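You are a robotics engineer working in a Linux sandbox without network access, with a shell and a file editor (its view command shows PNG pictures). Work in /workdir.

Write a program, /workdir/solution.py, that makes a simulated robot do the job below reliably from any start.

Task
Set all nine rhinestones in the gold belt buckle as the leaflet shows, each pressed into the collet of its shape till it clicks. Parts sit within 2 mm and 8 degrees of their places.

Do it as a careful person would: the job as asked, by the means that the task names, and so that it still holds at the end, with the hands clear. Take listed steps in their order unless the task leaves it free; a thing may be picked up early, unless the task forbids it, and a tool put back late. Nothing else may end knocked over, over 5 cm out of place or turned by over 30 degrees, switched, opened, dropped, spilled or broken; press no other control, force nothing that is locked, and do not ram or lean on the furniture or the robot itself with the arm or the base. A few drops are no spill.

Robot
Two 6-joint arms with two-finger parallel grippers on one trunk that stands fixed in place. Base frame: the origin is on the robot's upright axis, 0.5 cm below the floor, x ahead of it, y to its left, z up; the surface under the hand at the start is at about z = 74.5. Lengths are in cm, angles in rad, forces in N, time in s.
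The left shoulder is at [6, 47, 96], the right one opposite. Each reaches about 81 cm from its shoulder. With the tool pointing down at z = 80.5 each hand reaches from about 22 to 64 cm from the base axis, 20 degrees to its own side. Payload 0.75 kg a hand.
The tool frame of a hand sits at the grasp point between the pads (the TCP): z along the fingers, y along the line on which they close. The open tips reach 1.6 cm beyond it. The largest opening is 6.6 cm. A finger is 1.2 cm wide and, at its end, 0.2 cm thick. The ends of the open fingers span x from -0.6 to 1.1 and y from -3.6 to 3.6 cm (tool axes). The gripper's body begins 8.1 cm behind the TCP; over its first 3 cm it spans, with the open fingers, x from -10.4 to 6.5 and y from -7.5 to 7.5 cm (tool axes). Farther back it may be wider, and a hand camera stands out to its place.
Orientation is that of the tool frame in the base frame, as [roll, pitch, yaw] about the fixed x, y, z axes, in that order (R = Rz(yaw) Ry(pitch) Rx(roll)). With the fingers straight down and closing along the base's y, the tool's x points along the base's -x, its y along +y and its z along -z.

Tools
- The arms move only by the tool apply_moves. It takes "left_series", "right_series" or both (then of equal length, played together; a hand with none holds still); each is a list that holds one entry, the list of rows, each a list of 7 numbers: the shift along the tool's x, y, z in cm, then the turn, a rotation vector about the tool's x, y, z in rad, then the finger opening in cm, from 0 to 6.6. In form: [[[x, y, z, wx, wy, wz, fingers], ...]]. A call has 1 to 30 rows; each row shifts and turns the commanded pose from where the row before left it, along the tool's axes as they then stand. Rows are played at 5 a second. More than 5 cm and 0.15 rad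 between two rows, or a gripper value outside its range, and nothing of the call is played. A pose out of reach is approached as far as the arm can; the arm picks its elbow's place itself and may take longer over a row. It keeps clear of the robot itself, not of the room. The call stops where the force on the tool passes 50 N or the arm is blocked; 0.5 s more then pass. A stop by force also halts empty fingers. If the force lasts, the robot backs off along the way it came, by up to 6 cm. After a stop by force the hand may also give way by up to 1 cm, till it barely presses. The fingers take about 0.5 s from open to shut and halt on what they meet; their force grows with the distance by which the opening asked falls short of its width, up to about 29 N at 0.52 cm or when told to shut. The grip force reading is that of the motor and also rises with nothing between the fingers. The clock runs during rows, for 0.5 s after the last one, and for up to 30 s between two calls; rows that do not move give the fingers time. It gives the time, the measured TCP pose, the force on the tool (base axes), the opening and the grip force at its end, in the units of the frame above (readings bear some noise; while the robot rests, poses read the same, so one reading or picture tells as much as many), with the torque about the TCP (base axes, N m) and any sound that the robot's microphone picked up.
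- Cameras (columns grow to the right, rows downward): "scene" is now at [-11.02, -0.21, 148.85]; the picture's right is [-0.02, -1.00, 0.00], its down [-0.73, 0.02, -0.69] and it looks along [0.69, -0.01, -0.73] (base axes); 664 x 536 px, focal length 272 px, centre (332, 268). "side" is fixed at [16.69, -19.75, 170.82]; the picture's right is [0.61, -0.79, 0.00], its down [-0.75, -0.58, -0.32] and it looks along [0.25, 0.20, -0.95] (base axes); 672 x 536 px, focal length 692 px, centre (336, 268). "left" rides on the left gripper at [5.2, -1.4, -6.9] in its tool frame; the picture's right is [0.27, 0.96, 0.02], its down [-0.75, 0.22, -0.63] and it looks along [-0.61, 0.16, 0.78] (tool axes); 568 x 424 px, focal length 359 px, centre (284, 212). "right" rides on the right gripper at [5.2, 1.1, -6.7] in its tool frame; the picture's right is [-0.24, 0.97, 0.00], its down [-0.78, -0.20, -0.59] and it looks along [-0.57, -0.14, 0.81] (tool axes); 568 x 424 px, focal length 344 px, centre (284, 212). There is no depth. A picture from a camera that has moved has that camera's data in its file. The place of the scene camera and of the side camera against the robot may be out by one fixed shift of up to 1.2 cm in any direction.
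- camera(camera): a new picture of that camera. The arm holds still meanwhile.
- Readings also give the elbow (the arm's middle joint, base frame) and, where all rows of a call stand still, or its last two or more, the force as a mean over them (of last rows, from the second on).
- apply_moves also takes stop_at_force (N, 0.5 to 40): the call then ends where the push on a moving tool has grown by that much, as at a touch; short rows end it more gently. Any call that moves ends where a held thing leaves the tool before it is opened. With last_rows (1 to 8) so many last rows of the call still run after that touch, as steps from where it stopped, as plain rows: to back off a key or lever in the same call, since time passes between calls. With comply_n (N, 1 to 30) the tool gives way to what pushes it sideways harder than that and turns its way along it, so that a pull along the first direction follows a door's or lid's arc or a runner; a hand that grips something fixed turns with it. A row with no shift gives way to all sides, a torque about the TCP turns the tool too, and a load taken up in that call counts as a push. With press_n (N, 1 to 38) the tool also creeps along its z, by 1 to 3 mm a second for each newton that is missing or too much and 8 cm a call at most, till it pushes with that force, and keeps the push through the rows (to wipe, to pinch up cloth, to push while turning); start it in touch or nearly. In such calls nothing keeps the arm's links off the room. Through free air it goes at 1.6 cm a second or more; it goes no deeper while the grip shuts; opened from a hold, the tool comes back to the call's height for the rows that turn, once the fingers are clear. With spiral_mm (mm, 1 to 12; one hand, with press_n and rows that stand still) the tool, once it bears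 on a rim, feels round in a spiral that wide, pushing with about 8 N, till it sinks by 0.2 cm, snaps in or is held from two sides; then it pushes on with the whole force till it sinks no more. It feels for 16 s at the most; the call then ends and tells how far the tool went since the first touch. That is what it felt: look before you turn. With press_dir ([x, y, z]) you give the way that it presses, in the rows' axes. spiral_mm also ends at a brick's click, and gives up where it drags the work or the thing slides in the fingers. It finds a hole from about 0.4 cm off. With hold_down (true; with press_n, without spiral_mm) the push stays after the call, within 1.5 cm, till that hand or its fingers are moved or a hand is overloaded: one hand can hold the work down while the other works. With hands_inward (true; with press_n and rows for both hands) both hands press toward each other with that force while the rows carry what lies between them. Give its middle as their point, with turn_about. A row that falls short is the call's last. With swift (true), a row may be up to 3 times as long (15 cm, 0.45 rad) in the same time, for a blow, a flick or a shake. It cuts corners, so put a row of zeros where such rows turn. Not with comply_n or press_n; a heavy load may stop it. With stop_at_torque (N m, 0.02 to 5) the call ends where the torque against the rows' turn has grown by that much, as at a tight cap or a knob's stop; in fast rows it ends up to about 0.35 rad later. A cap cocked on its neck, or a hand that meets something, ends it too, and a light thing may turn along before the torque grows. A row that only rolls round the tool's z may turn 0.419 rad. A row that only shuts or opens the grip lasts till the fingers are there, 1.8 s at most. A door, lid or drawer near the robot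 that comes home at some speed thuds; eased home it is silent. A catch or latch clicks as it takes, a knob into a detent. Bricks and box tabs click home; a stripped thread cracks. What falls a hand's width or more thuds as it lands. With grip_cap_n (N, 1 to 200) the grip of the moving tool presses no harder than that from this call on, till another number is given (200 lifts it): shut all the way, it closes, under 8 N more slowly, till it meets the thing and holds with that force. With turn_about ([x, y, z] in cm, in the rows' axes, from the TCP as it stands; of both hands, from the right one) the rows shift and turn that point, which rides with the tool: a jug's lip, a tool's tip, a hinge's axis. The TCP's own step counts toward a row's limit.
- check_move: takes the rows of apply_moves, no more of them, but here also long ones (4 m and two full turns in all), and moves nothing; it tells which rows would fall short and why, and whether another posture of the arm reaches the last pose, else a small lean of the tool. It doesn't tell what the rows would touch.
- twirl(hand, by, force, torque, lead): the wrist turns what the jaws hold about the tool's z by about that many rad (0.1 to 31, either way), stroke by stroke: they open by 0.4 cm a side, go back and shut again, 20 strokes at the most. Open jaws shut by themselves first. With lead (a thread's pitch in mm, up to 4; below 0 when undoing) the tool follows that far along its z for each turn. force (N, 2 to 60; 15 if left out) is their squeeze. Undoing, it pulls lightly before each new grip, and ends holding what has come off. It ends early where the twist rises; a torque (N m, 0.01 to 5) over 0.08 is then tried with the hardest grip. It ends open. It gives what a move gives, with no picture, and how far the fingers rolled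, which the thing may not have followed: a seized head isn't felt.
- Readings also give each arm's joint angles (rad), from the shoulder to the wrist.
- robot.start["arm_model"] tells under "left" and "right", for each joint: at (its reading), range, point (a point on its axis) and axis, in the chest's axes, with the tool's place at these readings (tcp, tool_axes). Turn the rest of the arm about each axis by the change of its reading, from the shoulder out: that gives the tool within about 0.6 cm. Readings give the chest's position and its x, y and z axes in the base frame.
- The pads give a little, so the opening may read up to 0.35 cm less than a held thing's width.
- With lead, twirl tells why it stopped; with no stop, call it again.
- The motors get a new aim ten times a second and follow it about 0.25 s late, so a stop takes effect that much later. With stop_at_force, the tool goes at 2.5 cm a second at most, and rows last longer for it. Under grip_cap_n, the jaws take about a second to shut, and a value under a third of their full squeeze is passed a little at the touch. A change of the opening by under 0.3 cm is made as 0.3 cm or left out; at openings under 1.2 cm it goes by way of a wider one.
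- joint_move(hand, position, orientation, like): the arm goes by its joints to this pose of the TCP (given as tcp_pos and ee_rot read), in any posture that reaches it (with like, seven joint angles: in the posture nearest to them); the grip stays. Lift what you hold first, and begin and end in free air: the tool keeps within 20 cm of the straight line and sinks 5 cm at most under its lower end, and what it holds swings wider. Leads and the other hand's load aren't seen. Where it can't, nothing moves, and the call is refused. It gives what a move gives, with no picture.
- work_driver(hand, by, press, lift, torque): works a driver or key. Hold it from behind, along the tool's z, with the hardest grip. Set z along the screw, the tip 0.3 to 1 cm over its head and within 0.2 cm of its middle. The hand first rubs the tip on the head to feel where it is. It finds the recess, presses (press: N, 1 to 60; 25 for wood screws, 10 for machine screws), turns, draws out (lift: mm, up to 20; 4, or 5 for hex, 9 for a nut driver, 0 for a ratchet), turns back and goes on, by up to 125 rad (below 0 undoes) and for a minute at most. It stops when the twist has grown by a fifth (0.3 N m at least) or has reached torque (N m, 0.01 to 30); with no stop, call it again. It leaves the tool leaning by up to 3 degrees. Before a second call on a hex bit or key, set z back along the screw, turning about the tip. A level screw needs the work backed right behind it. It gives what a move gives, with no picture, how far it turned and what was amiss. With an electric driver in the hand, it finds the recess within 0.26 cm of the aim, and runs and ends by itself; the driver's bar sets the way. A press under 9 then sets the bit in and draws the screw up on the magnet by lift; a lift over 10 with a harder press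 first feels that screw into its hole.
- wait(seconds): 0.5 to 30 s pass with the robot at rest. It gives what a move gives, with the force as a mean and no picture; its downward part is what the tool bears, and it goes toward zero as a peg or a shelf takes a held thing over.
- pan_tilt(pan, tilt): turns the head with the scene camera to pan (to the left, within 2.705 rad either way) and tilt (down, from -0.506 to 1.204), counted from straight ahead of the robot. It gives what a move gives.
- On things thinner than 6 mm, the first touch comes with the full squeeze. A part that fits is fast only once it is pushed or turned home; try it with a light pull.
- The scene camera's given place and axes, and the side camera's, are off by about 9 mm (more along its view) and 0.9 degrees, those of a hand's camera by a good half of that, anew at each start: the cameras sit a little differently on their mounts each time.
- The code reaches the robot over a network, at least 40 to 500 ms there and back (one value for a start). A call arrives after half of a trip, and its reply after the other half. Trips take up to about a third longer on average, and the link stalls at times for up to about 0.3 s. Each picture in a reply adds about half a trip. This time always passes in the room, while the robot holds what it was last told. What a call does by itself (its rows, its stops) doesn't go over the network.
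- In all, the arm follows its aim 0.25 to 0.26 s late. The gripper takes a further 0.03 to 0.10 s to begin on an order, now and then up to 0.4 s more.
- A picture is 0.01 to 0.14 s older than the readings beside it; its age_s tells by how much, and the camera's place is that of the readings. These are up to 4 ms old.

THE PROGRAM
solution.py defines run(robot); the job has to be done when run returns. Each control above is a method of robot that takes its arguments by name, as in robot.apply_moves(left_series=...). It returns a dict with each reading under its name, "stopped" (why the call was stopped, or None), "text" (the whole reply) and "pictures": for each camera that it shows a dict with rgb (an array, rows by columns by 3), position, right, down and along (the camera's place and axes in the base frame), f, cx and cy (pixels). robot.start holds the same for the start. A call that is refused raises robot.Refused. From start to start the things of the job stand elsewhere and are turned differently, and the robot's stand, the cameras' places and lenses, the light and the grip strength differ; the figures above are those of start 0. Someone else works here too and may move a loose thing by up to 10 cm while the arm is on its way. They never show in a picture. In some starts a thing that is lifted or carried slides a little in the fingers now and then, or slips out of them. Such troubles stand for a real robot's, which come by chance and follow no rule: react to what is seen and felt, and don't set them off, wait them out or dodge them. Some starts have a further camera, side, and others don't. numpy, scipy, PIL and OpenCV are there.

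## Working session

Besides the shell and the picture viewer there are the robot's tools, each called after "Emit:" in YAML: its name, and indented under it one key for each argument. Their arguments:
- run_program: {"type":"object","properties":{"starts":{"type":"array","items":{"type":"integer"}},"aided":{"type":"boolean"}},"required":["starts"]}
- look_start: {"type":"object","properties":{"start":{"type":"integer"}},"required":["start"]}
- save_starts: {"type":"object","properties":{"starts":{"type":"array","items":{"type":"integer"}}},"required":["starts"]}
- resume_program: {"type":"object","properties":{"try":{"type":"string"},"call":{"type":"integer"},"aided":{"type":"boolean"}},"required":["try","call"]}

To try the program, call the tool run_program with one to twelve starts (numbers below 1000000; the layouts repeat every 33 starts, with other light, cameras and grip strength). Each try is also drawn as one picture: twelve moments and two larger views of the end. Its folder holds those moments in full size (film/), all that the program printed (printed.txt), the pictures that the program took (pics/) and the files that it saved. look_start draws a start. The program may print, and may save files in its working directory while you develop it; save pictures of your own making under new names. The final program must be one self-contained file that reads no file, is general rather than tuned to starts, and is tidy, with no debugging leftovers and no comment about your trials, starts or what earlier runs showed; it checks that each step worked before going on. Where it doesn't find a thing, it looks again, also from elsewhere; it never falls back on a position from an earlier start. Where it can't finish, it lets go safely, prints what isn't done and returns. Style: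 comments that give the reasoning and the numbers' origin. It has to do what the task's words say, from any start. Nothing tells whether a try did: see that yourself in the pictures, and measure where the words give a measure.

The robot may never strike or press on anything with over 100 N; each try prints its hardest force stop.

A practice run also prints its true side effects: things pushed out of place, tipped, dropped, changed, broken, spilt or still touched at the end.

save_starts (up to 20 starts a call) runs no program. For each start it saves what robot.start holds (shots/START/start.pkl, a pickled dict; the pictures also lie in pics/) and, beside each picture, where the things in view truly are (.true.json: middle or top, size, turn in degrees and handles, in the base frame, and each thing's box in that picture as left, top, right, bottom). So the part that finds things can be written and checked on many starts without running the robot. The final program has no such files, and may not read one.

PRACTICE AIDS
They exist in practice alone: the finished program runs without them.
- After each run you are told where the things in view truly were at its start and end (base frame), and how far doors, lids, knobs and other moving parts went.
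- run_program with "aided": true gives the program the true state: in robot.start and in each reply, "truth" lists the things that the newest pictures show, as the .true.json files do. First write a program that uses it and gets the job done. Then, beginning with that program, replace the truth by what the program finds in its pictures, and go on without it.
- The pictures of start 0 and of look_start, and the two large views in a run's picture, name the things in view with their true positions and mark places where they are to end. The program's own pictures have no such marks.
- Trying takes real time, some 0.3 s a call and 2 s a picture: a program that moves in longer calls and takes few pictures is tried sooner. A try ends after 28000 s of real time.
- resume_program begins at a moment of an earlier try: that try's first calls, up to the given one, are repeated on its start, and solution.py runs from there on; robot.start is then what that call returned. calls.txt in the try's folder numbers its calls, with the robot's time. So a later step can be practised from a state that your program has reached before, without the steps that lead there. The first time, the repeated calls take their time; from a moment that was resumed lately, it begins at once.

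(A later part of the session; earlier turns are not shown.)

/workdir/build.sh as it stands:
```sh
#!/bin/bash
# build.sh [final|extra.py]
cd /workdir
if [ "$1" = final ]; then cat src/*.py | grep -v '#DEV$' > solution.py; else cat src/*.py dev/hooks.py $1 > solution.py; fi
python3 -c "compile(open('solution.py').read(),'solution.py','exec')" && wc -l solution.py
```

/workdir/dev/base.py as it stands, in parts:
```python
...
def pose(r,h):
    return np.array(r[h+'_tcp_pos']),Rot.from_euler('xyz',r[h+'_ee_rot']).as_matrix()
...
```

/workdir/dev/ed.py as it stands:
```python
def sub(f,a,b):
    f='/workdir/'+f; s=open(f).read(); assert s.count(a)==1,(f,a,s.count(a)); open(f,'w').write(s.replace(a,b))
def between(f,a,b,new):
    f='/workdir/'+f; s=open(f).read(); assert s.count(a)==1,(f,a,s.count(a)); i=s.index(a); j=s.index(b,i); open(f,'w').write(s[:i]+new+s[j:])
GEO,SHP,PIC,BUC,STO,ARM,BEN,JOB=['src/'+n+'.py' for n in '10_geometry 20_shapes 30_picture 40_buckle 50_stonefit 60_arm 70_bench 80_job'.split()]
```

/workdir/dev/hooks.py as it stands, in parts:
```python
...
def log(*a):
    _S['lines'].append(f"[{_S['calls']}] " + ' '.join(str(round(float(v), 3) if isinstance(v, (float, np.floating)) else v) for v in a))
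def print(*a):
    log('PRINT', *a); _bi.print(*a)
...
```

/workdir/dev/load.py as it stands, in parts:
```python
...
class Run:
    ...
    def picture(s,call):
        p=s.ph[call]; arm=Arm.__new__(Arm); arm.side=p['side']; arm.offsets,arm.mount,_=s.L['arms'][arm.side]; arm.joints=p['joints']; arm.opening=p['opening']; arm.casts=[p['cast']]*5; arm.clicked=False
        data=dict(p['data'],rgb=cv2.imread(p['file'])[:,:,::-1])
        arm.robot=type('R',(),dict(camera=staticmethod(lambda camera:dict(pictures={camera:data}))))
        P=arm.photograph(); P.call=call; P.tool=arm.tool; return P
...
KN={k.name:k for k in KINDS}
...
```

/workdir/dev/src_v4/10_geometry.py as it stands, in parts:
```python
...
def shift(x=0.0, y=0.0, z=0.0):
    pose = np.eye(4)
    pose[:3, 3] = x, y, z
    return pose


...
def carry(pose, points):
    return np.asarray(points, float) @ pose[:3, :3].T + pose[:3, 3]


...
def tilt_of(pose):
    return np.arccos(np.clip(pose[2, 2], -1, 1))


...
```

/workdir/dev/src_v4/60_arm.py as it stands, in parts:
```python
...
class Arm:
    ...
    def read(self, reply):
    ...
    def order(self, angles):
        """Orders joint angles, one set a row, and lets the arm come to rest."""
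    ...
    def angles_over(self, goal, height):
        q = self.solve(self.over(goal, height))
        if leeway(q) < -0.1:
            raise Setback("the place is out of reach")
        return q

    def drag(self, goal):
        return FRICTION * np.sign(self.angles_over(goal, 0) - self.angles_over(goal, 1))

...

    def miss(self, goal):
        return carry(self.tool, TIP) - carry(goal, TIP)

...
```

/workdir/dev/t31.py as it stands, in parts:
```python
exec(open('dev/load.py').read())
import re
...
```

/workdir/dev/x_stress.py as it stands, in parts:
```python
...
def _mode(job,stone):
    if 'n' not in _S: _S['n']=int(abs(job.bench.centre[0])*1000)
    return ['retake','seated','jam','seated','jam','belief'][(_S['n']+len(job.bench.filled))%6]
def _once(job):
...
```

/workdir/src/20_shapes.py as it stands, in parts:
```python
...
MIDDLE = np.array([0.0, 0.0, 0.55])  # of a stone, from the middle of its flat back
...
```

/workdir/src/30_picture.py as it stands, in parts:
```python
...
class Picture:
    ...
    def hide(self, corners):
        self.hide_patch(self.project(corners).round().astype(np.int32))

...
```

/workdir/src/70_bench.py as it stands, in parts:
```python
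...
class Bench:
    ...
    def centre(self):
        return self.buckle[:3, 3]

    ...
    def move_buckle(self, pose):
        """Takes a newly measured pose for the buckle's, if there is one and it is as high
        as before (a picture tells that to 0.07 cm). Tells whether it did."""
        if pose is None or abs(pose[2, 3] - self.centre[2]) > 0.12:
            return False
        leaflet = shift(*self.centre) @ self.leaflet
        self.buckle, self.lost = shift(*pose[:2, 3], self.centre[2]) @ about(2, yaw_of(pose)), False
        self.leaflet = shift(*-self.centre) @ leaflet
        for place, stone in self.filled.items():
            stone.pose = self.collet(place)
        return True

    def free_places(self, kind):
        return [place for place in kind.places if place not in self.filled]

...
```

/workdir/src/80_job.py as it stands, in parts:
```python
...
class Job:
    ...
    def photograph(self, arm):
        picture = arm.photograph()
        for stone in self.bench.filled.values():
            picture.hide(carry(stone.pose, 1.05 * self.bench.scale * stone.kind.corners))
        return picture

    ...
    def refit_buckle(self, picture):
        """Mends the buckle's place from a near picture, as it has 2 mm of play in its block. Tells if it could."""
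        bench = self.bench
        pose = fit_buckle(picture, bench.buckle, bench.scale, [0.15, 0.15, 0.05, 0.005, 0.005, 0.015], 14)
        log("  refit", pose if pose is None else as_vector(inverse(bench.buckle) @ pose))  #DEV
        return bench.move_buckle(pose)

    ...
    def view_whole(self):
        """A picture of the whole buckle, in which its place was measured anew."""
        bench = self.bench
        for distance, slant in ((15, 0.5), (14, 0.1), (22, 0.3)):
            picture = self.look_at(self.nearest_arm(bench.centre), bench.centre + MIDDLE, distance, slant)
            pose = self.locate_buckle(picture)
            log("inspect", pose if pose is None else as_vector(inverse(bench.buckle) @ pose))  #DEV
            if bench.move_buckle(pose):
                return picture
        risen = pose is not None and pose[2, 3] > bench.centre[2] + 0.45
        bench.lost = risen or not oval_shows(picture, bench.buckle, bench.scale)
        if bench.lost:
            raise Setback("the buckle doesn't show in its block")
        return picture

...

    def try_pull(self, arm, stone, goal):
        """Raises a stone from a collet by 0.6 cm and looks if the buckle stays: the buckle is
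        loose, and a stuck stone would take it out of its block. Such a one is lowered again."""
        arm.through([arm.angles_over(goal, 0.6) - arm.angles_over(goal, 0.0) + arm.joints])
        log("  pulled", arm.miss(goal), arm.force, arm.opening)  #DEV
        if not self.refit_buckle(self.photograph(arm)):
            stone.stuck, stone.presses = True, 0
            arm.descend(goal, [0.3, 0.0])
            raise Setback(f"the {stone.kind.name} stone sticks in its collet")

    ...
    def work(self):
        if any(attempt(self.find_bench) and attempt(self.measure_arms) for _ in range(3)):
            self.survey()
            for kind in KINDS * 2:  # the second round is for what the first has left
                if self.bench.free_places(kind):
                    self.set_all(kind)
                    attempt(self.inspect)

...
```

```bash
cd /workdir && for s in 37 39 1 5 12 18; do echo "-- $s"; grep -E "TEST (seated|retake)|gripped|pulled|refit|fit_buckle|sticks" runs/022_start$s/log.txt | awk '/TEST/{t=$0} /gripped/{g=$0} /pulled/{print t; print "   " substr(g,1,80); print "   " $0; n=2; next} n>0&&/fit/{print "   " $0; if ($0~/refit/) n=0}' | grep -v "refit None"; done | cut -c1-130
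```

```text
-- 37
[277] PRINT TEST seated
   [287] gripped 1.58 1.727 0.911 [-0.138 -0.116  0.02 ] [-3.2   2.72  1.16] [-0.68
   [288]   pulled [-0.127  0.024  0.097] [ 6.74 -5.54 -3.16] 1.58
   [289] fit_buckle 81 0.167 [-0.108 -0.069  0.032  0.002 -0.005  0.012]
   [289]   refit [-0.108 -0.069  0.032  0.002 -0.005  0.012]
-- 39
[206] PRINT TEST retake
   [217] gripped 1.62 1.703 0.855 [ 0.035 -0.093  0.084] [-3.39  2.74  1.01] [-0.76
   [218]   pulled [ 0.046 -0.082  0.799] [ 7.03 -6.04 -2.11] 1.62
   [219] fit_buckle 111 0.259 [ 0.019  0.042 -0.005  0.001  0.002 -0.003]
   [219]   refit [ 0.019  0.042 -0.005  0.001  0.002 -0.003]
[316] PRINT TEST seated
   [327] gripped 1.62 1.705 0.911 [-0.089 -0.138  0.01 ] [-4.51  3.44  2.1 ] [-0.76
   [328]   pulled [-0.167 -0.059  0.348] [ 5.96 -5.82 -3.15] 1.62
   [329] fit_buckle 114 0.272 [-0.114 -0.01   0.297  0.005  0.007 -0.001]
   [329]   refit [-0.114 -0.01   0.297  0.005  0.007 -0.001]
[469] PRINT TEST seated
   [478] gripped 1.25 1.291 0.871 [ 0.    -0.01   0.043] [-6.12  5.96  1.05] [-0.81
   [479]   pulled [-0.015 -0.017  0.371] [ 6.84 -7.71 -3.27] 1.25
   [480] fit_buckle 39 0.496 [ 0.098  0.024  0.057 -0.002  0.003 -0.005]
[652] PRINT TEST retake
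   [661] gripped 1.3 1.403 0.881 [-0.038 -0.059  0.047] [-4.78 -5.34  0.94] [ 0.802
   [662]   pulled [-0.177  0.039  0.572] [ 5.62  6.58 -1.8 ] 1.3
   [663] fit_buckle 53 0.193 [ 0.013 -0.     0.008  0.    -0.     0.006]
   [663]   refit [ 0.013 -0.     0.008  0.    -0.     0.006]
[765] PRINT TEST seated
   [776] gripped 1.28 1.386 0.783 [-0.043 -0.04   0.111] [-6.45  5.77  1.47] [-0.77
   [777]   pulled [-0.092  0.016  0.505] [ 8.1  -8.23 -3.52] 1.28
-- 1
[188] PRINT TEST retake
   [201] gripped 1.57 1.665 0.874 [-0.031 -0.008  0.045] [-5.55  5.59  0.72] [-0.82
   [202]   pulled [0.061 0.071 0.712] [ 6.02 -6.68 -1.74] 1.57
   [203] fit_buckle 113 0.299 [ 0.023  0.057  0.004 -0.     0.004 -0.008]
   [203]   refit [ 0.023  0.057  0.004 -0.     0.004 -0.008]
[304] PRINT TEST seated
   [318] gripped 1.57 1.688 0.938 [-0.004  0.086  0.074] [-4.69 -6.    0.97] [ 0.88
   [319]   pulled [-0.036  0.021  0.391] [ 6.17  7.34 -3.45] 1.57
   [320] fit_buckle 100 0.321 [ 0.011 -0.181  0.309  0.003 -0.003  0.008]
   [320]   refit [ 0.011 -0.181  0.309  0.003 -0.003  0.008]
[410] PRINT TEST seated
   [420] gripped 1.18 1.262 0.766 [ 0.026 -0.     0.034] [-4.51  4.03  0.81] [-0.79
   [421]   pulled [-0.007 -0.03   0.416] [ 5.81 -6.59 -3.13] 1.18
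   [422] fit_buckle 53 0.44 [-0.036 -0.034  0.178 -0.004  0.006  0.001]
   [422]   refit [-0.036 -0.034  0.178 -0.004  0.006  0.001]
[580] PRINT TEST retake
   [591] gripped 1.25 1.359 0.897 [0.086 0.01  0.016] [-4.43 -5.93  1.46] [ 0.859  
   [592]   pulled [0.04  0.093 0.555] [ 4.93  6.18 -2.15] 1.25
   [593] fit_buckle 53 0.17 [-0.013 -0.123  0.019  0.001 -0.001 -0.01 ]
   [593]   refit [-0.013 -0.123  0.019  0.001 -0.001 -0.01 ]
[695] PRINT TEST seated
   [706] gripped 1.25 1.352 0.773 [ 0.047 -0.004  0.006] [-4.92 -5.99  1.43] [ 0.85
   [707]   pulled [ 0.004 -0.103  0.117] [ 6.04  7.1  -3.06] 1.25
   [708] fit_buckle 20 0.144 [ 0.055  0.047  0.076  0.002 -0.004  0.019]
   [708]   refit [ 0.055  0.047  0.076  0.002 -0.004  0.019]
-- 5
[242] PRINT TEST retake
   [252] gripped 1.58 1.676 0.755 [ 0.    -0.028 -0.056] [-4.75 -5.39  0.75] [0.81 
   [253]   pulled [0.053 0.046 0.633] [ 5.85  5.95 -1.63] 1.58
   [254] fit_buckle 102 0.216 [-0.026 -0.032 -0.027 -0.    -0.001  0.   ]
   [254]   refit [-0.026 -0.032 -0.027 -0.    -0.001  0.   ]
[364] PRINT TEST seated
   [376] gripped 1.19 1.274 0.882 [-0.003  0.072 -0.066] [-5.83  6.7   1.98] [-0.92
   [377]   pulled [-0.077  0.117  0.008] [ 3.36 -4.69 -2.44] 1.19
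   [378] fit_buckle 45 0.247 [-0.071 -0.043  0.019  0.001  0.002 -0.008]
   [378]   refit [-0.071 -0.043  0.019  0.001  0.002 -0.008]
-- 12
[161] PRINT TEST seated
   [170] gripped 1.64 1.74 1.036 [-0.05  -0.048 -0.015] [-3.4  -3.53  0.4 ] [ 0.765
   [171]   pulled [-0.109 -0.099  0.431] [ 4.02  4.14 -3.91] 1.64
   [172] fit_buckle 95 0.274 [ 0.073 -0.114  0.351  0.001  0.021 -0.001]
   [172]   refit [ 0.073 -0.114  0.351  0.001  0.021 -0.001]
[313] PRINT TEST retake
   [322] gripped 1.22 1.32 0.996 [ 0.084 -0.021  0.043] [-3.02 -2.5   0.93] [ 0.607
   [323]   pulled [0.256 0.134 0.702] [ 3.17  2.83 -1.58] 1.22
   [324] fit_buckle 29 0.243 [ 0.036  0.029  0.001 -0.     0.     0.006]
   [324]   refit [ 0.036  0.029  0.001 -0.     0.     0.006]
[407] PRINT TEST seated
   [417] gripped 1.3 1.398 0.915 [-0.038  0.008  0.032] [-2.59 -3.33  1.67] [ 0.803
   [418]   pulled [-0.066  0.026  0.493] [ 3.1   3.64 -3.79] 1.3
   [419] fit_buckle 25 0.553 [ 0.157 -0.169  0.074 -0.004 -0.002 -0.007]
[407] PRINT TEST seated
   [586] gripped 1.43 1.413 0.909 [0.073 0.05  0.045] [-3.89 -3.25  0.84] [ 0.686  
   [587]   pulled [0.197 0.257 0.746] [ 3.81  3.7  -1.57] 1.43
   [588] fit_buckle 48 0.141 [ 0.019  0.017 -0.007  0.001 -0.001  0.001]
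   [588]   refit [ 0.019  0.017 -0.007  0.001 -0.001  0.001]
[729] PRINT TEST seated
   [739] gripped 1.3 1.398 0.779 [-0.132  0.065 -0.002] [-2.9  -2.49  2.32] [ 0.752
   [740]   pulled [-0.161  0.045  0.48 ] [ 3.14  3.38 -4.17] 1.3
-- 18
[111] PRINT TEST retake
   [123] gripped 1.96 2.063 0.852 [-0.039  0.048 -0.125] [-4.55 -4.82  1.11] [ 0.81
   [124]   pulled [-0.124  0.127  0.332] [ 5.83  6.67 -1.85] 1.96
   [125] fit_buckle 149 0.235 [-0.022  0.011  0.004  0.     0.002 -0.005]
   [125]   refit [-0.022  0.011  0.004  0.     0.002 -0.005]
[229] PRINT TEST seated
   [240] gripped 1.6 1.68 0.766 [ 0.093  0.104 -0.091] [-1.49 -1.54  0.37] [ 0.74  
   [241]   pulled [0.123 0.088 0.111] [ 6.07  6.04 -3.27] 1.6
   [242] fit_buckle 98 0.292 [ 0.033  0.066  0.195 -0.004  0.001  0.001]
   [242]   refit [ 0.033  0.066  0.195 -0.004  0.001  0.001]
[388] PRINT TEST seated
   [400] gripped 1.2 1.272 0.806 [ 0.11   0.024 -0.   ] [-2.38 -2.4   0.56] [ 0.694
   [401]   pulled [0.079 0.023 0.445] [ 5.95  5.54 -3.1 ] 1.2
   [402] fit_buckle 62 0.481 [-0.008 -0.09   0.101 -0.006 -0.     0.002]
[610] PRINT TEST retake
   [623] gripped 1.26 1.348 0.867 [ 0.006 -0.052  0.024] [-4.29 -5.75  1.01] [ 0.86
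   [624]   pulled [-0.093 -0.016  0.586] [ 5.02  5.92 -1.66] 1.26
   [625] fit_buckle 56 0.121 [-0.025 -0.075 -0.028 -0.001  0.001  0.003]
   [625]   refit [-0.025 -0.075 -0.028 -0.001  0.001  0.003]
[738] PRINT TEST seated
   [750] gripped 1.26 1.348 0.682 [ 0.038  0.    -0.059] [ 0.29 -0.52  0.42] [ 0.73
   [751]   pulled [-0.106 -0.075  0.263] [ 5.42  5.25 -3.12] 1.26
   [752] fit_buckle 38 0.537 [ 0.055 -0.031  0.194  0.     0.007  0.014]
```

```bash
cd /workdir && python3 - <<'E'
exec(open('dev/ed.py').read())
between(JOB,'    def try_pull','        log("  pulled"','''    def try_pull(self, arm, stone, goal):
        """Raises a stone from a collet by 0.4 cm and looks if the buckle stays: the buckle is loose,
        and a stuck stone would take it out of its block, 0.65 cm deep. Such a one is lowered again."""
        arm.ease_up(goal, 0.4)
''')
sub(ARM,'''    def miss(self, goal):''','''    def ease_up(self, goal, height):
        """Rises from goal by just that height, however far a load makes the hand trail."""
        level = self.miss(goal)[2] + height
        for ordered in height + np.arange(0.1, 1.6, 0.15):
            self.order([self.angles_over(goal, ordered) - self.drag(goal)])
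            if self.miss(goal)[2] > level:
                return

    def miss(self, goal):''')
s=open('dev/x_stress.py').read()
s=s.replace("['retake','seated','jam','seated','jam','belief']","['seated','seated','jam','seated','seated','retake']")
open('dev/x_stress.py','w').write(s)
E
awk -F'[][]' '($2>=125 && $2<=150)' runs/022_start37/log.txt | grep -vE "settle|fit_buckle|lying|calibrated|relay |press " | cut -c1-170; awk -F'[][]' '($2>=708 && $2<=727)' runs/022_start1/log.txt | grep -vE "fit_buckle|lying|calibrated|relay |press |shows" | cut -c1-170; ./build.sh dev/x_stress.py
```

```text
[129] TEXT heard: snap
[130] CLICK oblong red (0, 0)
[132]   TRUE [-0.79 -0.3   0.17] yaw -0.0 tilt 0 [76.6, 77.8]
[132] PRINT TEST seated
[136]   refit [-0.035  0.019  0.015 -0.002 -0.    -0.   ]
[136] seated oblong red [50.65  7.6  77.29] tilt 0.0 misfit 0.853 | err [0.85 0.3  0.09] -0.0 true tilt 0
[136] in collet 0.036 0.043 0.054 0.0 0.853
[139] before oblong red [50.55  7.53 77.29] tilt 0.0 misfit 0.908 | err [0.75 0.23 0.09] -0.1 true tilt 0
[143] gripped 1.95 2.054 0.886 [ 0.047  0.05  -0.085] [-6.33  5.48  1.15] [-0.73   1.038  0.782  0.022  1.276 -0.756]
[144] TEXT stopped in row 4 (left hand): the held thing left the tool; the commanded pose is now the measured one
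[148] PRINT Setback: the left arm stopped: stopped in row 4 (left hand): the held thing left the tool; the commanded pose is now the measured one
[148] PRINT   stopped False pops 0
[148] CLICK oblong red (0, 0)
[150] inspect [ 0.07   0.046 -0.    -0.004 -0.004 -0.006]
[150]   shows oblong red (0, 0) 0 20
[708]   refit [ 0.055  0.047  0.076  0.002 -0.004  0.019]
[712]   settle 0 [-0.076  0.261  0.403] [ -1.   9. -13.   2.  -1.   2.] 4.39
[713]   settle 1 [-0.057  0.221  0.388] [-6. 14. -9.  4. -3. -2.] 7.55
[717]   settle 0 [ 0.205 -0.051  0.038] [ -1.   9. -13.   2.  -1.   2.] 0.41
[718]   touch [0.371 0.133 0.708] 6.62
[719]   settle 0 [-0.015 -0.061 -0.038] [ -1.   9. -13.   2.  -1.   2.] 0.87
[720]   touch [0.081 0.056 0.086] 2.87
[721] PRINT Setback: the right hand met something on its way down
[721] PRINT   stopped False pops 0
[721] CLICK round pink (1.997, 3.233)
[724] inspect [-0.061  0.044  0.016 -0.001 -0.015  0.004]
[725] inspect [ 0.007  0.001 -0.002 -0.005 -0.013  0.001]
[727] END t 1729.6 cpu 82.862
1822 solution.py
```

Emit:
run_program:
  starts: [37,5,2,7,13]
  aided: true

```text
start 37: the program ran to its end; ended at 993 s after 478 calls; force stops 0; side effects: none; picture: runs/023_start37/film.png
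truly, at the start (base frame, cm): oblong red rhinestone middle [36.8, 22.7, 74.5], turned -144.0 degrees; square green rhinestone middle [47.3, -17.2, 75.5], turned -1.0 degrees; square green rhinestone middle [40.3, 9.4, 74.5], turned -8.0 degrees; pointed purple rhinestone middle [54.1, -3.6, 74.5], turned -66.0 degrees; pointed purple rhinestone middle [32.3, 14.4, 74.5], turned 105.0 degrees; round pink rhinestone middle [59.2, 5.1, 74.5], turned 35.0 degrees; round pink rhinestone middle [46.1, 23.7, 75.5], turned -130.0 degrees; round pink rhinestone middle [55.9, 27.7, 75.5], turned 81.0 degrees; round pink rhinestone middle [54.9, -23.7, 74.5], turned -127.0 degrees; stone board middle [49.6, 25.6, 74.4], turned -78.0 degrees; stone board middle [47.6, -13.3, 74.4], turned -98.0 degrees; gold belt buckle middle [49.7, 7.3, 76.6], turned -89.0 degrees; red barrel bead middle [43.9, -26.4, 76.0], turned -42.0 degrees; gold spacer bead middle [40.6, -30.1, 75.4], turned -42.0 degrees; faceted blue bead middle [47.7, -29.9, 75.7], turned -42.0 degrees; faceted pink bead middle [37.2, -33.8, 75.7], turned -42.0 degrees
truly, at the end (base frame, cm): oblong red rhinestone middle [37.8, 0.7, 75.2], turned 98.0 degrees; square green rhinestone middle [38.3, -2.7, 75.4], turned 99.0 degrees; square green rhinestone middle [37.2, 4.2, 75.0], turned -171.0 degrees; pointed purple rhinestone middle [36.8, 7.1, 74.9], turned -81.0 degrees; pointed purple rhinestone middle [32.3, 14.4, 74.5], turned 105.0 degrees; round pink rhinestone middle [59.2, 5.1, 74.5], turned 35.0 degrees; round pink rhinestone middle [46.1, 23.7, 75.5], turned -130.0 degrees; round pink rhinestone middle [55.9, 27.7, 75.5], turned 81.0 degrees; round pink rhinestone middle [54.9, -23.7, 74.5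], turned -127.0 degrees; faceted pink bead middle [37.2, -33.8, 75.7], turned -42.0 degrees; round cream bead middle [41.0, -37.3, 75.6], turned -42.0 degrees; gold spacer bead middle [40.6, -30.1, 75.4], turned -42.0 degrees; bare gold stem middle [48.8, -50.7, 83.4], turned -89.0 degrees; gold spacer bead middle [44.4, -33.6, 75.4], turned -42.0 degrees; bead board middle [42.5, -31.8, 74.4], turned -42.0 degrees; red barrel bead middle [43.9, -26.4, 76.0], turned -42.0 degrees
TEST seated
Setback: the oblong red stone sticks in its collet
  stopped True pops 0
TEST retake
TEST seated
Setback: the square green stone sticks in its collet
  stopped True pops 0
TEST seated
  went on False pops 0
Setback: the buckle doesn't show in its block
Setback: the buckle doesn't show in its block
Setback: the buckle doesn't show in its block
Setback: the buckle doesn't show in its block
Setback: the buckle doesn't show in its block
Setback: the buckle doesn't show in its block
Setback: the buckle doesn't show in its block
Setback: the buckle doesn't show in its block
Setback: the buckle doesn't show in its block
Not done: 2 of the pointed purple stones
Not done: 4 of the round pink stones

start 5: the program ran to its end; ended at 1021 s after 498 calls; force stops 0; side effects: none; picture: runs/023_start5/film.png
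truly, at the start (base frame, cm): oblong red rhinestone middle [50.1, 12.1, 75.0], turned 120.0 degrees; square green rhinestone middle [49.6, -26.3, 75.0], turned 160.0 degrees; square green rhinestone middle [27.4, -8.4, 74.1], turned -66.0 degrees; pointed purple rhinestone middle [33.4, -31.5, 74.1], turned -27.0 degrees; pointed purple rhinestone middle [28.5, 9.5, 74.1], turned -95.0 degrees; round pink rhinestone middle [53.7, 20.1, 74.1], turned 150.0 degrees; round pink rhinestone middle [53.3, -34.6, 74.1], turned -56.0 degrees; round pink rhinestone middle [52.0, -38.5, 74.1], turned -46.0 degrees; round pink rhinestone middle [48.0, -36.3, 74.1], turned -154.0 degrees; stone board middle [50.0, -23.5, 73.9], turned -95.0 degrees; stone board middle [41.8, 10.4, 73.9], turned -88.0 degrees; red barrel bead middle [40.7, -45.2, 75.3], turned -33.0 degrees; faceted blue bead middle [44.8, -47.8, 75.1], turned -33.0 degrees; gold belt buckle middle [45.6, -6.8, 76.1], turned -85.0 degrees; gold spacer bead middle [38.2, -49.1, 74.8], turned -33.0 degrees; gold spacer bead middle [42.3, -51.8, 74.8], turned -33.0 degrees
truly, at the end (base frame, cm): oblong red rhinestone middle [26.2, -8.5, 74.3], turned 8.0 degrees; square green rhinestone middle [29.7, -8.0, 74.3], turned 8.0 degrees; square green rhinestone middle [22.8, -9.0, 74.3], turned 8.0 degrees; pointed purple rhinestone middle [32.6, -7.6, 74.3], turned 9.0 degrees; pointed purple rhinestone middle [19.8, -9.4, 74.3], turned 8.0 degrees; round pink rhinestone middle [53.7, 20.1, 74.1], turned 150.0 degrees; round pink rhinestone middle [53.3, -34.6, 74.1], turned -56.0 degrees; round pink rhinestone middle [52.0, -38.5, 74.1], turned -46.0 degrees; round pink rhinestone middle [48.0, -36.3,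 74.1], turned -154.0 degrees; red barrel bead middle [40.7, -45.2, 75.3], turned -33.0 degrees; gold spacer bead middle [38.2, -49.1, 74.8], turned -33.0 degrees; faceted pink bead middle [35.6, -53.1, 75.1], turned -33.0 degrees; bead board middle [40.2, -50.4, 73.9], turned -33.0 degrees; faceted blue bead middle [44.8, -47.8, 75.1], turned -33.0 degrees; gold spacer bead middle [42.3, -51.8, 74.8], turned -33.0 degrees; round cream bead middle [39.8, -55.7, 75.0], turned -33.0 degrees
TEST jam [-0.12 -0.4   0.  ]
TEST seated
Setback: the square green stone sticks in its collet
  stopped True pops 0
TEST seated
Setback: the square green stone sticks in its collet
  stopped True pops 0
TEST retake
TEST seated
  went on False pops 0
Setback: the buckle doesn't show in its block
Setback: the buckle doesn't show in its block
Setback: the buckle doesn't show in its block
Setback: the buckle doesn't show in its block
Setback: the buckle doesn't show in its block
Setback: the buckle doesn't show in its block
Setback: the buckle doesn't show in its block
Setback: the buckle doesn't show in its block
Setback: the buckle doesn't show in its block
Not done: 1 of the pointed purple stones
Not done: 4 of the round pink stones

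start 2: the program ran to its end; ended at 1074 s after 516 calls; force stops 0; side effects: none; picture: runs/023_start2/film.png
truly, at the start (base frame, cm): oblong red rhinestone middle [33.7, 21.4, 74.9], turned 145.0 degrees; square green rhinestone middle [34.8, 7.7, 73.9], turned -116.0 degrees; square green rhinestone middle [50.9, -15.7, 73.9], turned -164.0 degrees; pointed purple rhinestone middle [33.6, -2.9, 73.9], turned 86.0 degrees; pointed purple rhinestone middle [29.6, 12.1, 73.9], turned 128.0 degrees; round pink rhinestone middle [27.3, 2.2, 73.9], turned 28.0 degrees; round pink rhinestone middle [53.1, -3.2, 73.9], turned -72.0 degrees; round pink rhinestone middle [38.1, -21.5, 74.9], turned 85.0 degrees; round pink rhinestone middle [24.1, -3.3, 73.9], turned -168.0 degrees; gold belt buckle middle [43.3, 0.2, 76.1], turned -102.0 degrees; stone board middle [30.4, -20.3, 73.8], turned -127.0 degrees; stone board middle [40.3, 17.3, 73.8], turned -108.0 degrees; red barrel bead middle [41.1, -33.4, 75.2], turned -72.0 degrees; leaflet middle [67.1, -11.0, 86.5], turned -100.0 degrees; gold spacer bead middle [36.5, -34.8, 74.7], turned -72.0 degrees; faceted pink bead middle [31.9, -36.3, 75.0], turned -72.0 degrees
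truly, at the end (base frame, cm): oblong red rhinestone middle [30.8, -1.6, 74.8], turned -96.0 degrees; square green rhinestone middle [30.4, -5.2, 74.7], turned 84.0 degrees; square green rhinestone middle [31.1, 2.0, 75.0], turned -5.0 degrees; pointed purple rhinestone middle [30.1, -8.3, 74.6], turned -94.0 degrees; pointed purple rhinestone middle [35.4, 5.6, 73.9], turned -122.0 degrees; round pink rhinestone middle [26.2, 2.1, 73.9], turned 34.0 degrees; round pink rhinestone middle [53.1, -3.2, 73.9], turned -72.0 degrees; round pink rhinestone middle [38.1, -21.5, 74.9], turned 85.0 degrees; round pink rhinestone middle [24.1, -3.3, 73.9], turned -168.0 degrees; round cream bead middle [33.5, -41.1, 74.9], turned -72.0 degrees; bare gold stem middle [29.1, -56.1, 82.8], turned -102.0 degrees; faceted pink bead middle [31.9, -36.3, 75.0], turned -72.0 degrees; gold spacer bead middle [38.1, -39.6, 74.7], turned -72.0 degrees; gold spacer bead middle [36.5, -34.8, 74.7], turned -72.0 degrees; bead board middle [37.3, -37.2, 73.8], turned -72.0 degrees; faceted blue bead middle [42.7, -38.1, 75.0], turned -72.0 degrees
TEST seated
Setback: the oblong red stone sticks in its collet
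  stopped True pops 0
TEST seated
Setback: the square green stone sticks in its collet
  stopped True pops 0
TEST retake
TEST seated
Setback: the left hand met something on its way down
  stopped False pops 0
TEST seated
  went on False pops 1
Setback: the buckle doesn't show in its block
Setback: the buckle doesn't show in its block
Setback: the buckle doesn't show in its block
Setback: the buckle doesn't show in its block
Setback: the buckle doesn't show in its block
Setback: the buckle doesn't show in its block
Setback: the buckle doesn't show in its block
Setback: the buckle doesn't show in its block
Setback: the buckle doesn't show in its block
Not done: 1 of the pointed purple stones
Not done: 4 of the round pink stones

start 7: the program ran to its end; ended at 2247 s after 916 calls; force stops 0; side effects: buckle round on the floor; buckle round on the floor; picture: runs/023_start7/film.png
truly, at the start (base frame, cm): oblong red rhinestone middle [47.2, 38.5, 74.4], turned -120.0 degrees; square green rhinestone middle [35.7, 0.1, 74.4], turned 59.0 degrees; square green rhinestone middle [47.3, -7.3, 75.3], turned -62.0 degrees; pointed purple rhinestone middle [52.8, -15.6, 74.4], turned -20.0 degrees; pointed purple rhinestone middle [40.8, -6.7, 75.3], turned -85.0 degrees; round pink rhinestone middle [27.2, 13.9, 74.4], turned 25.0 degrees; round pink rhinestone middle [44.4, 27.4, 74.4], turned 3.0 degrees; round pink rhinestone middle [30.0, 23.2, 75.3], turned -159.0 degrees; round pink rhinestone middle [33.5, -17.8, 74.4], turned 114.0 degrees; stone board middle [46.7, -8.0, 74.2], turned 100.0 degrees; gold belt buckle middle [43.7, 11.4, 76.5], turned -79.0 degrees; red barrel bead middle [44.8, -27.4, 75.8], turned -51.0 degrees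; stone board middle [33.5, 27.4, 74.2], turned 106.0 degrees; gold spacer bead middle [40.9, -30.5, 75.2], turned -51.0 degrees; faceted pink bead middle [37.1, -33.7, 75.6], turned -51.0 degrees; faceted blue bead middle [48.1, -31.4, 75.6], turned -51.0 degrees
truly, at the end (base frame, cm): oblong red rhinestone middle [35.1, 7.3, 76.7], turned -9.0 degrees; square green rhinestone middle [31.7, 7.8, 75.8], turned 83.0 degrees; square green rhinestone middle [38.5, 6.8, 77.5], turned 83.0 degrees; pointed purple rhinestone middle [28.7, 8.2, 75.2], turned 172.0 degrees; pointed purple rhinestone middle [41.4, 6.3, 78.3], turned -8.0 degrees; round pink rhinestone middle [34.8, 10.0, 74.4], turned 24.0 degrees; round pink rhinestone middle [33.5, 10.8, 76.7], turned 141.0 degrees; round pink rhinestone middle [54.8, -20.5, 0.5], turned 35.0 degrees; round pink rhinestone middle [98.0, -21.3, 0.4], turned 157.0 degrees; faceted pink bead middle [37.1, -33.7, 75.6], turned -51.0 degrees; round cream bead middle [40.3, -37.7, 75.4], turned -51.0 degrees; gold spacer bead middle [40.9, -30.5, 75.2], turned -51.0 degrees; gold spacer bead middle [44.2, -34.5, 75.2], turned -51.0 degrees; stone board middle [33.5, 27.4, 74.2], turned 106.0 degrees; bead board middle [42.6, -32.5, 74.3], turned -51.0 degrees; bare gold stem middle [52.6, -45.9, 82.2], turned -79.0 degrees
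TEST seated
Setback: the oblong red stone sticks in its collet
  stopped True pops 0
TEST seated
Setback: the square green stone sticks in its collet
  stopped True pops 0
TEST retake
TEST seated
Setback: the pointed purple stone sticks in its collet
  stopped True pops 0
TEST seated
  went on False pops 1
Setback: the buckle doesn't show in its block
Setback: the buckle doesn't show in its block
Setback: the buckle doesn't show in its block
Setback: the buckle doesn't show in its block
Setback: the buckle doesn't show in its block
Setback: the buckle doesn't show in its block
Setback: there is no view of the place
Setback: there is no view of the place
Setback: there is no view of the place
Setback: the round pink stone isn't where it was
Setback: there is no view of the place
Setback: there is no view of the place
Setback: the round pink stone isn't where it was
Setback: the buckle isn't where it was
Setback: there is no view of the place
Setback: the round pink stone didn't click
Setback: the buckle isn't where it was
Setback: the buckle isn't where it was
Setback: the round pink stone isn't where it was
Setback: the buckle isn't where it was
Setback: the round pink stone didn't click
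Setback: the buckle isn't where it was
Setback: the round pink stone isn't where it was
Not done: 1 of the pointed purple stones
Not done: 4 of the round pink stones

start 13: the program ran to its end; ended at 809 s after 397 calls; force stops 0; side effects: none; picture: runs/023_start13/film.png
truly, at the start (base frame, cm): oblong red rhinestone middle [50.8, 24.0, 73.8], turned -69.0 degrees; square green rhinestone middle [43.5, 15.1, 73.8], turned 130.0 degrees; square green rhinestone middle [24.2, 2.1, 73.8], turned -171.0 degrees; pointed purple rhinestone middle [67.2, -18.7, 73.8], turned 148.0 degrees; pointed purple rhinestone middle [30.0, 5.4, 73.8], turned 70.0 degrees; round pink rhinestone middle [39.6, 22.8, 74.8], turned 48.0 degrees; round pink rhinestone middle [43.9, -12.1, 74.8], turned -152.0 degrees; round pink rhinestone middle [34.2, 9.0, 73.8], turned 54.0 degrees; round pink rhinestone middle [25.4, -4.0, 73.8], turned -180.0 degrees; stone board middle [36.9, 22.1, 73.7], turned -69.0 degrees; gold belt buckle middle [44.9, 4.0, 75.9], turned -75.0 degrees; stone board middle [47.5, -16.6, 73.7], turned -89.0 degrees; leaflet middle [69.5, 12.5, 86.3], turned -71.0 degrees
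truly, at the end (base frame, cm): oblong red rhinestone middle [31.2, -6.1, 74.1], turned -100.0 degrees; square green rhinestone middle [31.8, -2.5, 74.1], turned -10.0 degrees; square green rhinestone middle [30.5, -9.6, 74.1], turned -10.0 degrees; pointed purple rhinestone middle [67.2, -18.7, 73.8], turned 148.0 degrees; pointed purple rhinestone middle [32.3, 0.5, 74.1], turned -100.0 degrees; round pink rhinestone middle [39.6, 22.8, 74.8], turned 48.0 degrees; round pink rhinestone middle [43.9, -12.1, 74.8], turned -152.0 degrees; round pink rhinestone middle [34.2, 9.0, 73.8], turned 54.0 degrees; round pink rhinestone middle [25.4, -4.0, 73.8], turned -180.0 degrees; stone board middle [36.9, 22.1, 73.7], turned -69.0 degrees; faceted pink bead middle [52.7, -37.9, 74.9], turned -24.0 degrees; gold spacer bead middle [54.6, -33.5, 74.5], turned -24.0 degrees; round cream bead middle [57.2, -39.9, 74.8], turned -24.0 degrees; bare gold stem middle [58.0, -52.6, 81.8], turned -75.0 degrees; bead board middle [56.9, -34.5, 73.6], turned -24.0 degrees; red barrel bead middle [56.5, -29.2, 75.1], turned -24.0 degrees
Left out a view: there is no view of the place
TEST seated
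Setback: the oblong red stone sticks in its collet
  stopped True pops 0
TEST seated
Setback: the square green stone sticks in its collet
  stopped True pops 0
TEST jam [0.35 0.23 0.  ]
TEST seated
  went on False pops 0
Setback: the buckle doesn't show in its block
Setback: the buckle doesn't show in its block
Setback: the buckle doesn't show in its block
Setback: the buckle doesn't show in its block
Setback: the buckle doesn't show in its block
Setback: the buckle doesn't show in its block
Setback: the buckle doesn't show in its block
Setback: the buckle doesn't show in its block
Setback: the buckle doesn't show in its block
Not done: 2 of the pointed purple stones
Not done: 4 of the round pink stones
```

```bash
cd /workdir; for s in 37 5 2 7 13; do echo "-- $s"; grep -E "TEST (seated|retake)|CLICK|gripped|pulled|refit|fit_buckle|sticks|heard: pop|went on" runs/023_start$s/log.txt | awk '/CLICK/{c=$3" "$4} /TEST/{t=$4} /pop/&&/heard/{print "   POP " $1} /went on/{print "   WENT ON"} /pulled/{print c, t, $0; n=2; next} n>0&&/fit_buckle/{print "      " $0} n>0&&/refit/{n=0}' | head -16; done | cut -c1-130
```

```text
-- 37
oblong red seated [155]   pulled [-0.009  0.043  0.608] [ 6.12 -5.57 -3.54] 1.95
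      [156] fit_buckle 67 0.545 [ 0.213 -0.064  0.093 -0.001 -0.006  0.02 ]
oblong red retake [204]   pulled [ 0.189 -0.022  0.459] [ 6.48 -4.56 -1.4 ] 1.58
      [205] fit_buckle 75 0.164 [ 0.097  0.01  -0.02  -0.003  0.001 -0.003]
square green seated [325]   pulled [-0.134  0.095  0.404] [ 6.43 -5.71 -3.93] 1.58
      [326] fit_buckle 64 0.586 [-0.059  0.099  0.124 -0.    -0.011 -0.01 ]
pointed purple seated [415]   pulled [-0.064 -0.03   0.57 ] [ 5.23 -4.55 -3.41] 1.18
      [416] fit_buckle 24 0.334 [ 0.014 -0.07   0.049 -0.     0.     0.01 ]
   WENT ON
-- 5
square green seated [193]   pulled [-0.09  -0.049  0.499] [ 4.98  5.1  -2.94] 1.58
      [194] fit_buckle 117 0.361 [ 0.113 -0.079  0.388 -0.003 -0.002 -0.014]
square green seated [255]   pulled [-0.043  0.009  0.308] [ 4.87  6.4  -2.81] 1.58
      [256] fit_buckle 103 0.356 [-0.041 -0.021  0.257  0.001  0.022 -0.002]
square green retake [306]   pulled [ 0.117 -0.032  0.626] [ 5.35 -6.77 -1.66] 1.16
      [307] fit_buckle 55 0.132 [ 0.032  0.079 -0.028 -0.001  0.003 -0.01 ]
pointed purple seated [432]   pulled [ 0.028 -0.047  0.469] [ 6.6  -8.88 -4.22] 1.19
      [433] fit_buckle 35 0.378 [ 0.083 -0.12   0.073 -0.     0.    -0.03 ]
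   WENT ON
-- 2
oblong red seated [143]   pulled [-0.12  -0.02   0.492] [ 6.    7.07 -3.62] 3.01
      [144] fit_buckle 74 0.378 [ 0.166 -0.132  0.159 -0.001 -0.005 -0.002]
square green seated [203]   pulled [0.015 0.113 0.553] [ 5.59 -6.03 -3.76] 1.64
      [204] fit_buckle 52 0.682 [-0.094 -0.064  0.126 -0.    -0.004 -0.003]
square green retake [256]   pulled [-0.118  0.167  0.63 ] [ 4.46  6.34 -1.75] 1.64
      [257] fit_buckle 87 0.158 [-0.076 -0.016 -0.032  0.002 -0.002 -0.004]
pointed purple seated [378]   pulled [ 0.033 -0.015  0.582] [ 4.95 -5.57 -3.62] 1.21
      [379] fit_buckle 38 0.274 [ 0.018 -0.077  0.074 -0.002  0.004  0.031]
pointed purple seated [445]   pulled [-0.134 -0.044  0.504] [ 5.66  5.68 -3.61] 1.22
      [446] fit_buckle 29 0.427 [-0.191 -0.099  0.024  0.001  0.002  0.004]
   POP [453]
   WENT ON
-- 7
oblong red seated [138]   pulled [-0.007 -0.019  0.355] [ 3.45 -3.09 -3.4 ] 2.94
      [139] fit_buckle 80 0.491 [ 0.138 -0.085  0.234  0.001 -0.012 -0.007]
square green seated [196]   pulled [-0.045 -0.015  0.475] [ 3.64 -3.73 -3.72] 1.6
      [197] fit_buckle 45 0.429 [ 0.133  0.113  0.15   0.003 -0.008 -0.013]
square green retake [250]   pulled [0.153 0.063 0.528] [ 4.54 -4.72 -1.65] 1.6
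      [251] fit_buckle 88 0.276 [ 0.048  0.07  -0.     0.002  0.002  0.005]
pointed purple seated [361]   pulled [-0.107 -0.059  0.443] [ 5.   -6.16 -2.73] 1.2
      [362] fit_buckle 46 0.531 [ 0.067  0.111  0.107  0.001 -0.    -0.016]
pointed purple seated [505]   pulled [ 0.    -0.029  0.332] [ 3.29 -2.95 -3.04] 1.18
      [506] fit_buckle 48 0.25 [-0.022 -0.013  0.116 -0.001  0.004  0.029]
   POP [509]
   WENT ON
-- 13
oblong red seated [132]   pulled [-0.016  0.037  0.357] [ 6.34 -6.79 -3.46] 2.99
      [133] fit_buckle 89 0.308 [ 0.099 -0.033  0.217  0.003 -0.011 -0.003]
square green seated [208]   pulled [-0.031  0.025  0.385] [ 4.65 -4.66 -3.14] 1.63
      [209] fit_buckle 65 0.335 [ 0.205 -0.02   0.176  0.002 -0.013 -0.002]
pointed purple seated [333]   pulled [-0.089 -0.028  0.518] [ 4.06 -4.32 -3.21] 1.22
      [334] fit_buckle 50 0.193 [-0.018 -0.075  0.103 -0.     0.004  0.041]
   WENT ON
```

```bash
cd /workdir && cat > dev/t32.py <<'E'
exec(open('dev/load.py').read())
import re
rows=[]
def vec(l): return np.array(re.findall(r'\[([^\]]*)\]',l)[1].split(),float)
for d in sorted(glob.glob('runs/02[23]_*')):
    name=os.path.basename(d); R=Run(name); L=open(R.dir+'/log.txt').read().split('\n'); mode=None
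    for l in L:
        if 'TEST' in l: mode=l.split()[3]
        if 'PRINT   stopped' in l: mode='free'
        if 'went on' in l: break
        if '] gripped' in l: g=vec(l); cg=int(l[1:l.index(']')])
        if '  pulled' in l:
            c=int(l[1:l.index(']')]); A=R.picture(max(k for k in R.ph if k<cg)); B=R.picture(c+1); rise=vec(l)-g
            f=[f for f in R.fits if f['sights'][0][0]<cg][-1]; pose=f['pose']; kind=KN[f['kind']]
            A.hide(carry(pose,1.05*R.scale*kind.corners)); B.hide(carry(shift(*rise)@pose,1.05*R.scale*kind.corners))
            F=shift(*carry(pose,MIDDLE)[:2],R.buckle[2,3]); out=[]
            def plan(P,F,h,feat):
                return P.plan(np.where(P.hidden,np.nan,feat(P)),F,(h,h),0.05)
            for feat in (lambda P:P.value,lambda P:P.value*P.saturation):
              for h in (2,3):
                a,s,m=plan(A,F,h,feat),plan(B,F,h,feat),plan(B,shift(*rise)@F,h,feat)
                ok=(a>0)&(s>0)&(m>0)
                out.append(np.abs(a-s)[ok].mean()/np.abs(a-m)[ok].mean())
                out.append((1-np.corrcoef(a[ok],s[ok])[0,1])/(1-np.corrcoef(a[ok],m[ok])[0,1]))
            rows.append((mode=='seated',kind.name[-6:],round(rise[2],2),np.round(out,2),float(re.findall(r'\[([^\]]*)\]',l)[2].split()[2])))
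for r in sorted(rows,key=lambda r:(r[0],r[3][0])): print(*r)
E
python3 dev/t32.py
```

```text
False d pink 0.52 [0.25 0.02 0.26 0.03 0.18 0.01 0.21 0.02] -1.8
False d pink 0.54 [0.3  0.07 0.3  0.08 0.24 0.04 0.27 0.05] -2.15
False  green 0.67 [0.44 0.35 0.35 0.17 0.45 0.38 0.35 0.16] -1.74
False ng red 0.46 [0.47 0.73 0.43 0.21 0.47 0.74 0.42 0.17] -1.85
False purple 0.66 [0.57 0.34 0.47 0.3  0.57 0.31 0.47 0.29] -1.58
False  green 0.72 [0.6  0.2  0.54 0.23 0.62 0.24 0.51 0.18] -2.11
False purple 0.57 [0.63 0.49 0.49 0.32 0.59 0.39 0.47 0.27] -1.66
False d pink 0.56 [0.69 0.45 0.54 0.33 0.57 0.29 0.48 0.22] -1.66
False  green 0.52 [0.69 0.32 0.67 0.38 0.64 0.25 0.68 0.32] -1.4
False d pink 0.7 [0.73 0.42 0.53 0.23 0.76 0.52 0.59 0.28] -1.57
False  green 0.69 [0.82 0.99 0.57 0.3  0.83 0.91 0.55 0.27] -1.63
False  green 0.54 [0.82 0.75 0.75 0.56 0.82 0.74 0.74 0.58] -1.75
False  green 0.58 [0.83 0.36 0.68 0.22 0.79 0.25 0.68 0.19] -1.65
True ng red 0.47 [0.62 1.36 1.07 1.99 0.63 1.34 1.1  2.28] -3.62
True purple 0.44 [0.7  0.42 0.85 0.71 0.7  0.41 0.84 0.69] -3.1
True purple 0.59 [0.73 0.66 0.97 1.18 0.72 0.52 0.99 1.02] -3.41
True  green 0.08 [0.81 0.98 0.97 1.14 0.81 1.11 0.98 1.26] -3.16
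True purple 0.38 [0.84 0.84 1.06 1.45 0.82 0.73 1.15 1.55] -3.13
True  green 0.34 [0.88 3.15 1.24 2.9  0.87 2.57 1.24 3.42] -3.15
True purple 0.49 [0.89 1.11 1.05 1.9  0.84 0.7  1.05 1.93] -4.22
True ng red 0.58 [0.91 1.61 1.07 3.76 0.91 1.22 1.05 3.81] -3.54
True ng red 0.4 [0.91 1.04 1.17 2.82 0.94 1.1  1.18 2.98] -3.4
True  green 0.32 [0.92 1.46 1.15 2.1  0.9  1.57 1.14 2.45] -3.45
True purple 0.5 [0.92 1.01 0.92 1.07 0.85 0.69 0.91 0.95] -3.21
True  green 0.42 [0.94 1.28 1.07 2.41 0.93 1.34 1.04 2.1 ] -3.93
True purple 0.53 [0.96 0.88 0.82 0.71 0.87 0.65 0.85 0.79] -3.62
True  green 0.5 [0.96 0.85 1.02 1.45 0.98 1.   1.03 1.51] -3.72
True ng red 0.4 [0.98 0.93 1.14 1.49 0.98 0.91 1.12 1.44] -3.46
True  green 0.45 [1.   1.52 1.33 2.78 0.99 1.34 1.32 3.01] -3.91
True  green 0.4 [1.   0.87 1.09 1.88 1.   0.93 1.05 1.64] -3.14
True  green 0.4 [1.04 1.42 1.41 2.21 0.97 1.01 1.36 2.26] -2.81
True  green 0.2 [1.05 1.64 1.11 2.12 1.05 1.56 1.1  2.01] -3.27
True purple 0.33 [1.06 1.69 1.12 1.92 1.   1.32 1.08 1.76] -3.27
True purple 0.4 [1.07 1.54 1.01 1.41 1.11 1.44 1.01 1.35] -3.04
True  green 0.53 [1.09 1.11 1.17 2.47 1.1  1.15 1.15 2.24] -3.76
True d pink 0.46 [1.13 2.89 1.26 1.47 1.13 5.71 1.33 2.72] -3.79
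True  green 0.46 [1.18 2.12 1.4  3.04 1.19 2.15 1.38 3.17] -2.94
True d pink 0.11 [1.2  1.84 1.17 1.64 1.19 1.76 1.17 1.67] -3.06
True purple 0.07 [1.21 2.23 1.1  1.43 1.14 1.9  1.08 1.34] -2.44
True purple 0.54 [1.27 2.21 1.25 2.16 1.31 2.31 1.37 2.99] -2.73
True d pink 0.32 [1.28 2.51 1.16 1.6  1.31 3.24 1.29 2.64] -3.12
True purple 0.55 [1.32 2.32 1.11 1.55 1.36 2.38 1.26 2.18] -3.61
True d pink 0.48 [ 1.39  7.09  1.38  2.43  1.58 10.53  1.6   4.55] -4.17
True d pink 0.39 [1.45 2.36 1.21 1.69 1.68 2.85 1.59 2.68] -3.52
```

```bash
cd /workdir && python3 - <<'E'
import glob,pickle,re,numpy as np
np.set_printoptions(precision=2,suppress=True)
for d in sorted(glob.glob('runs/02[0-3]_*')):
    L=open(d+'/log.txt').read(); O={o[0]:o for o in pickle.load(open(d+'/log.pkl','rb'))['orders']}
    f={'left':[],'right':[]}
    for c in re.findall(r'\[(\d+)\] CLICK',L):
        o=O.get(int(c)+1)
        if o and len(o[2])<6: f[o[1]].append(o[4][2])
    pulls=[(O[int(c)][1][0],float(O[int(c)][4][2])) for c in re.findall(r'\[(\d+)\]   pulled',L)]
    print(d[5:],*[s[0]+str(np.array([min(v),max(v)])) for s,v in f.items() if v],*[f'{a}{b}' for a,b in pulls])
E
```

```text
020_start1 l[-1.31 -1.09] r[-1.49 -1.05]
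020_start11 r[-1.3  -0.78]
020_start12 r[-1.49 -1.02]
020_start17 l[-1.22 -0.73] r[-1.23 -0.81]
020_start18 l[-1.07 -1.07] r[-1.71 -1.1 ]
020_start19 l[-1.56 -1.56] r[-1.57 -1.18]
020_start2 l[-1.29 -1.06] r[-1.44 -1.01]
020_start36 l[-1.68 -1.02] r[-1.88 -0.96]
020_start41 l[-1.18 -1.18] r[-1.42 -0.9 ]
020_start5 l[-1.31 -1.31] r[-1.69 -1.11]
021_start17 l[-1.2  -1.01] r[-1.34 -1.15]
021_start37 l[-1.32 -0.89]
021_start39 l[-1.74 -1.18] r[-1.45 -1.08]
021_start42 l[-1.41 -1.07]
021_start43 l[-1.42 -1.42] r[-1.5  -1.31]
021_start46 l[-1.42 -0.97] r[-1.45 -1.45]
021_start49 l[-1.45 -0.93] r[-1.44 -1.44]
021_start69 l[-1.81 -1.07] r[-1.53 -1.24]
021_start73 l[-1.52 -1.06]
021_start80 l[-1.59 -0.86] r[-1.56 -1.56]
022_start1 l[-1.59 -0.97] r[-1.67 -1.04] l-1.74 r-3.45 l-3.13 r-2.15 r-3.06
022_start12 r[-1.55  0.1 ] r-3.91 r-1.58 r-3.79 r-1.57 r-4.17
022_start18 l[-1.17 -1.11] r[-1.66 -1.21] r-1.85 r-3.27 r-3.1 r-1.66 r-3.12
022_start37 l[-1.23 -0.93] l-3.16
022_start39 l[-1.31  0.74] r[-1.51 -1.1 ] l-2.11 l-3.15 l-3.27 r-1.8 l-3.52
022_start5 l[-1.07 -1.07] r[-1.64 -1.33] r-1.63 l-2.44
023_start13 l[-1.5   0.41] l-3.46 l-3.14 l-3.21
023_start2 l[-2.02 -1.22] r[-1.98 -1.07] r-3.62 l-3.76 r-1.75 l-3.62 r-3.61
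023_start37 l[-1.31 -0.87] l-3.54 l-1.4 l-3.93 l-3.41
023_start5 l[-1.12 -1.12] r[-1.39  0.31] r-2.94 r-2.81 l-1.66 l-4.22
023_start7 l[-2.3   0.13] l-3.4 l-3.72 l-1.65 l-2.73 l-3.04
```

```bash
cd /workdir && python3 - <<'E'
exec(open('dev/ed.py').read())
between(JOB,'    def try_pull','            stone.stuck, stone.presses','''    def try_pull(self, arm, stone, goal):
        """Raises a stone from a collet by 0.4 cm, and feels and looks if the buckle stays: a stuck
        stone would take it out of its block, which is 0.65 cm deep. Such a one is lowered again."""
        arm.ease_up(goal, 0.4)
        log("  pulled", arm.miss(goal), arm.force, arm.opening)  #DEV
        # Rising, the joints' friction reads as a load of 1.4 to 2.1 N; the buckle adds about 1.6 N.
        if arm.force[2] < -2.45 or not self.refit_buckle(self.photograph(arm)):
''')
sub(JOB,'bench.lost = risen or not oval_shows','bench.lost |= risen or not oval_shows')
sub(JOB,'''                if self.bench.free_places(kind):
''','''                if self.bench.free_places(kind) and not self.bench.lost:
''')
sub(BEN,'''if there is one and it is as high
        as before (a picture tells that to 0.07 cm). Tells whether it did."""
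        if pose is None or abs(pose[2, 3] - self.centre[2]) > 0.12:''','''if there is one and it is level and as high
        as before (a picture tells that to 0.02 rad and 0.07 cm). Tells whether it did."""
        if pose is None or tilt_of(pose) > 0.04 or abs(pose[2, 3] - self.centre[2]) > 0.12:''')
E
./build.sh dev/x_stress.py
```

```text
1823 solution.py
```

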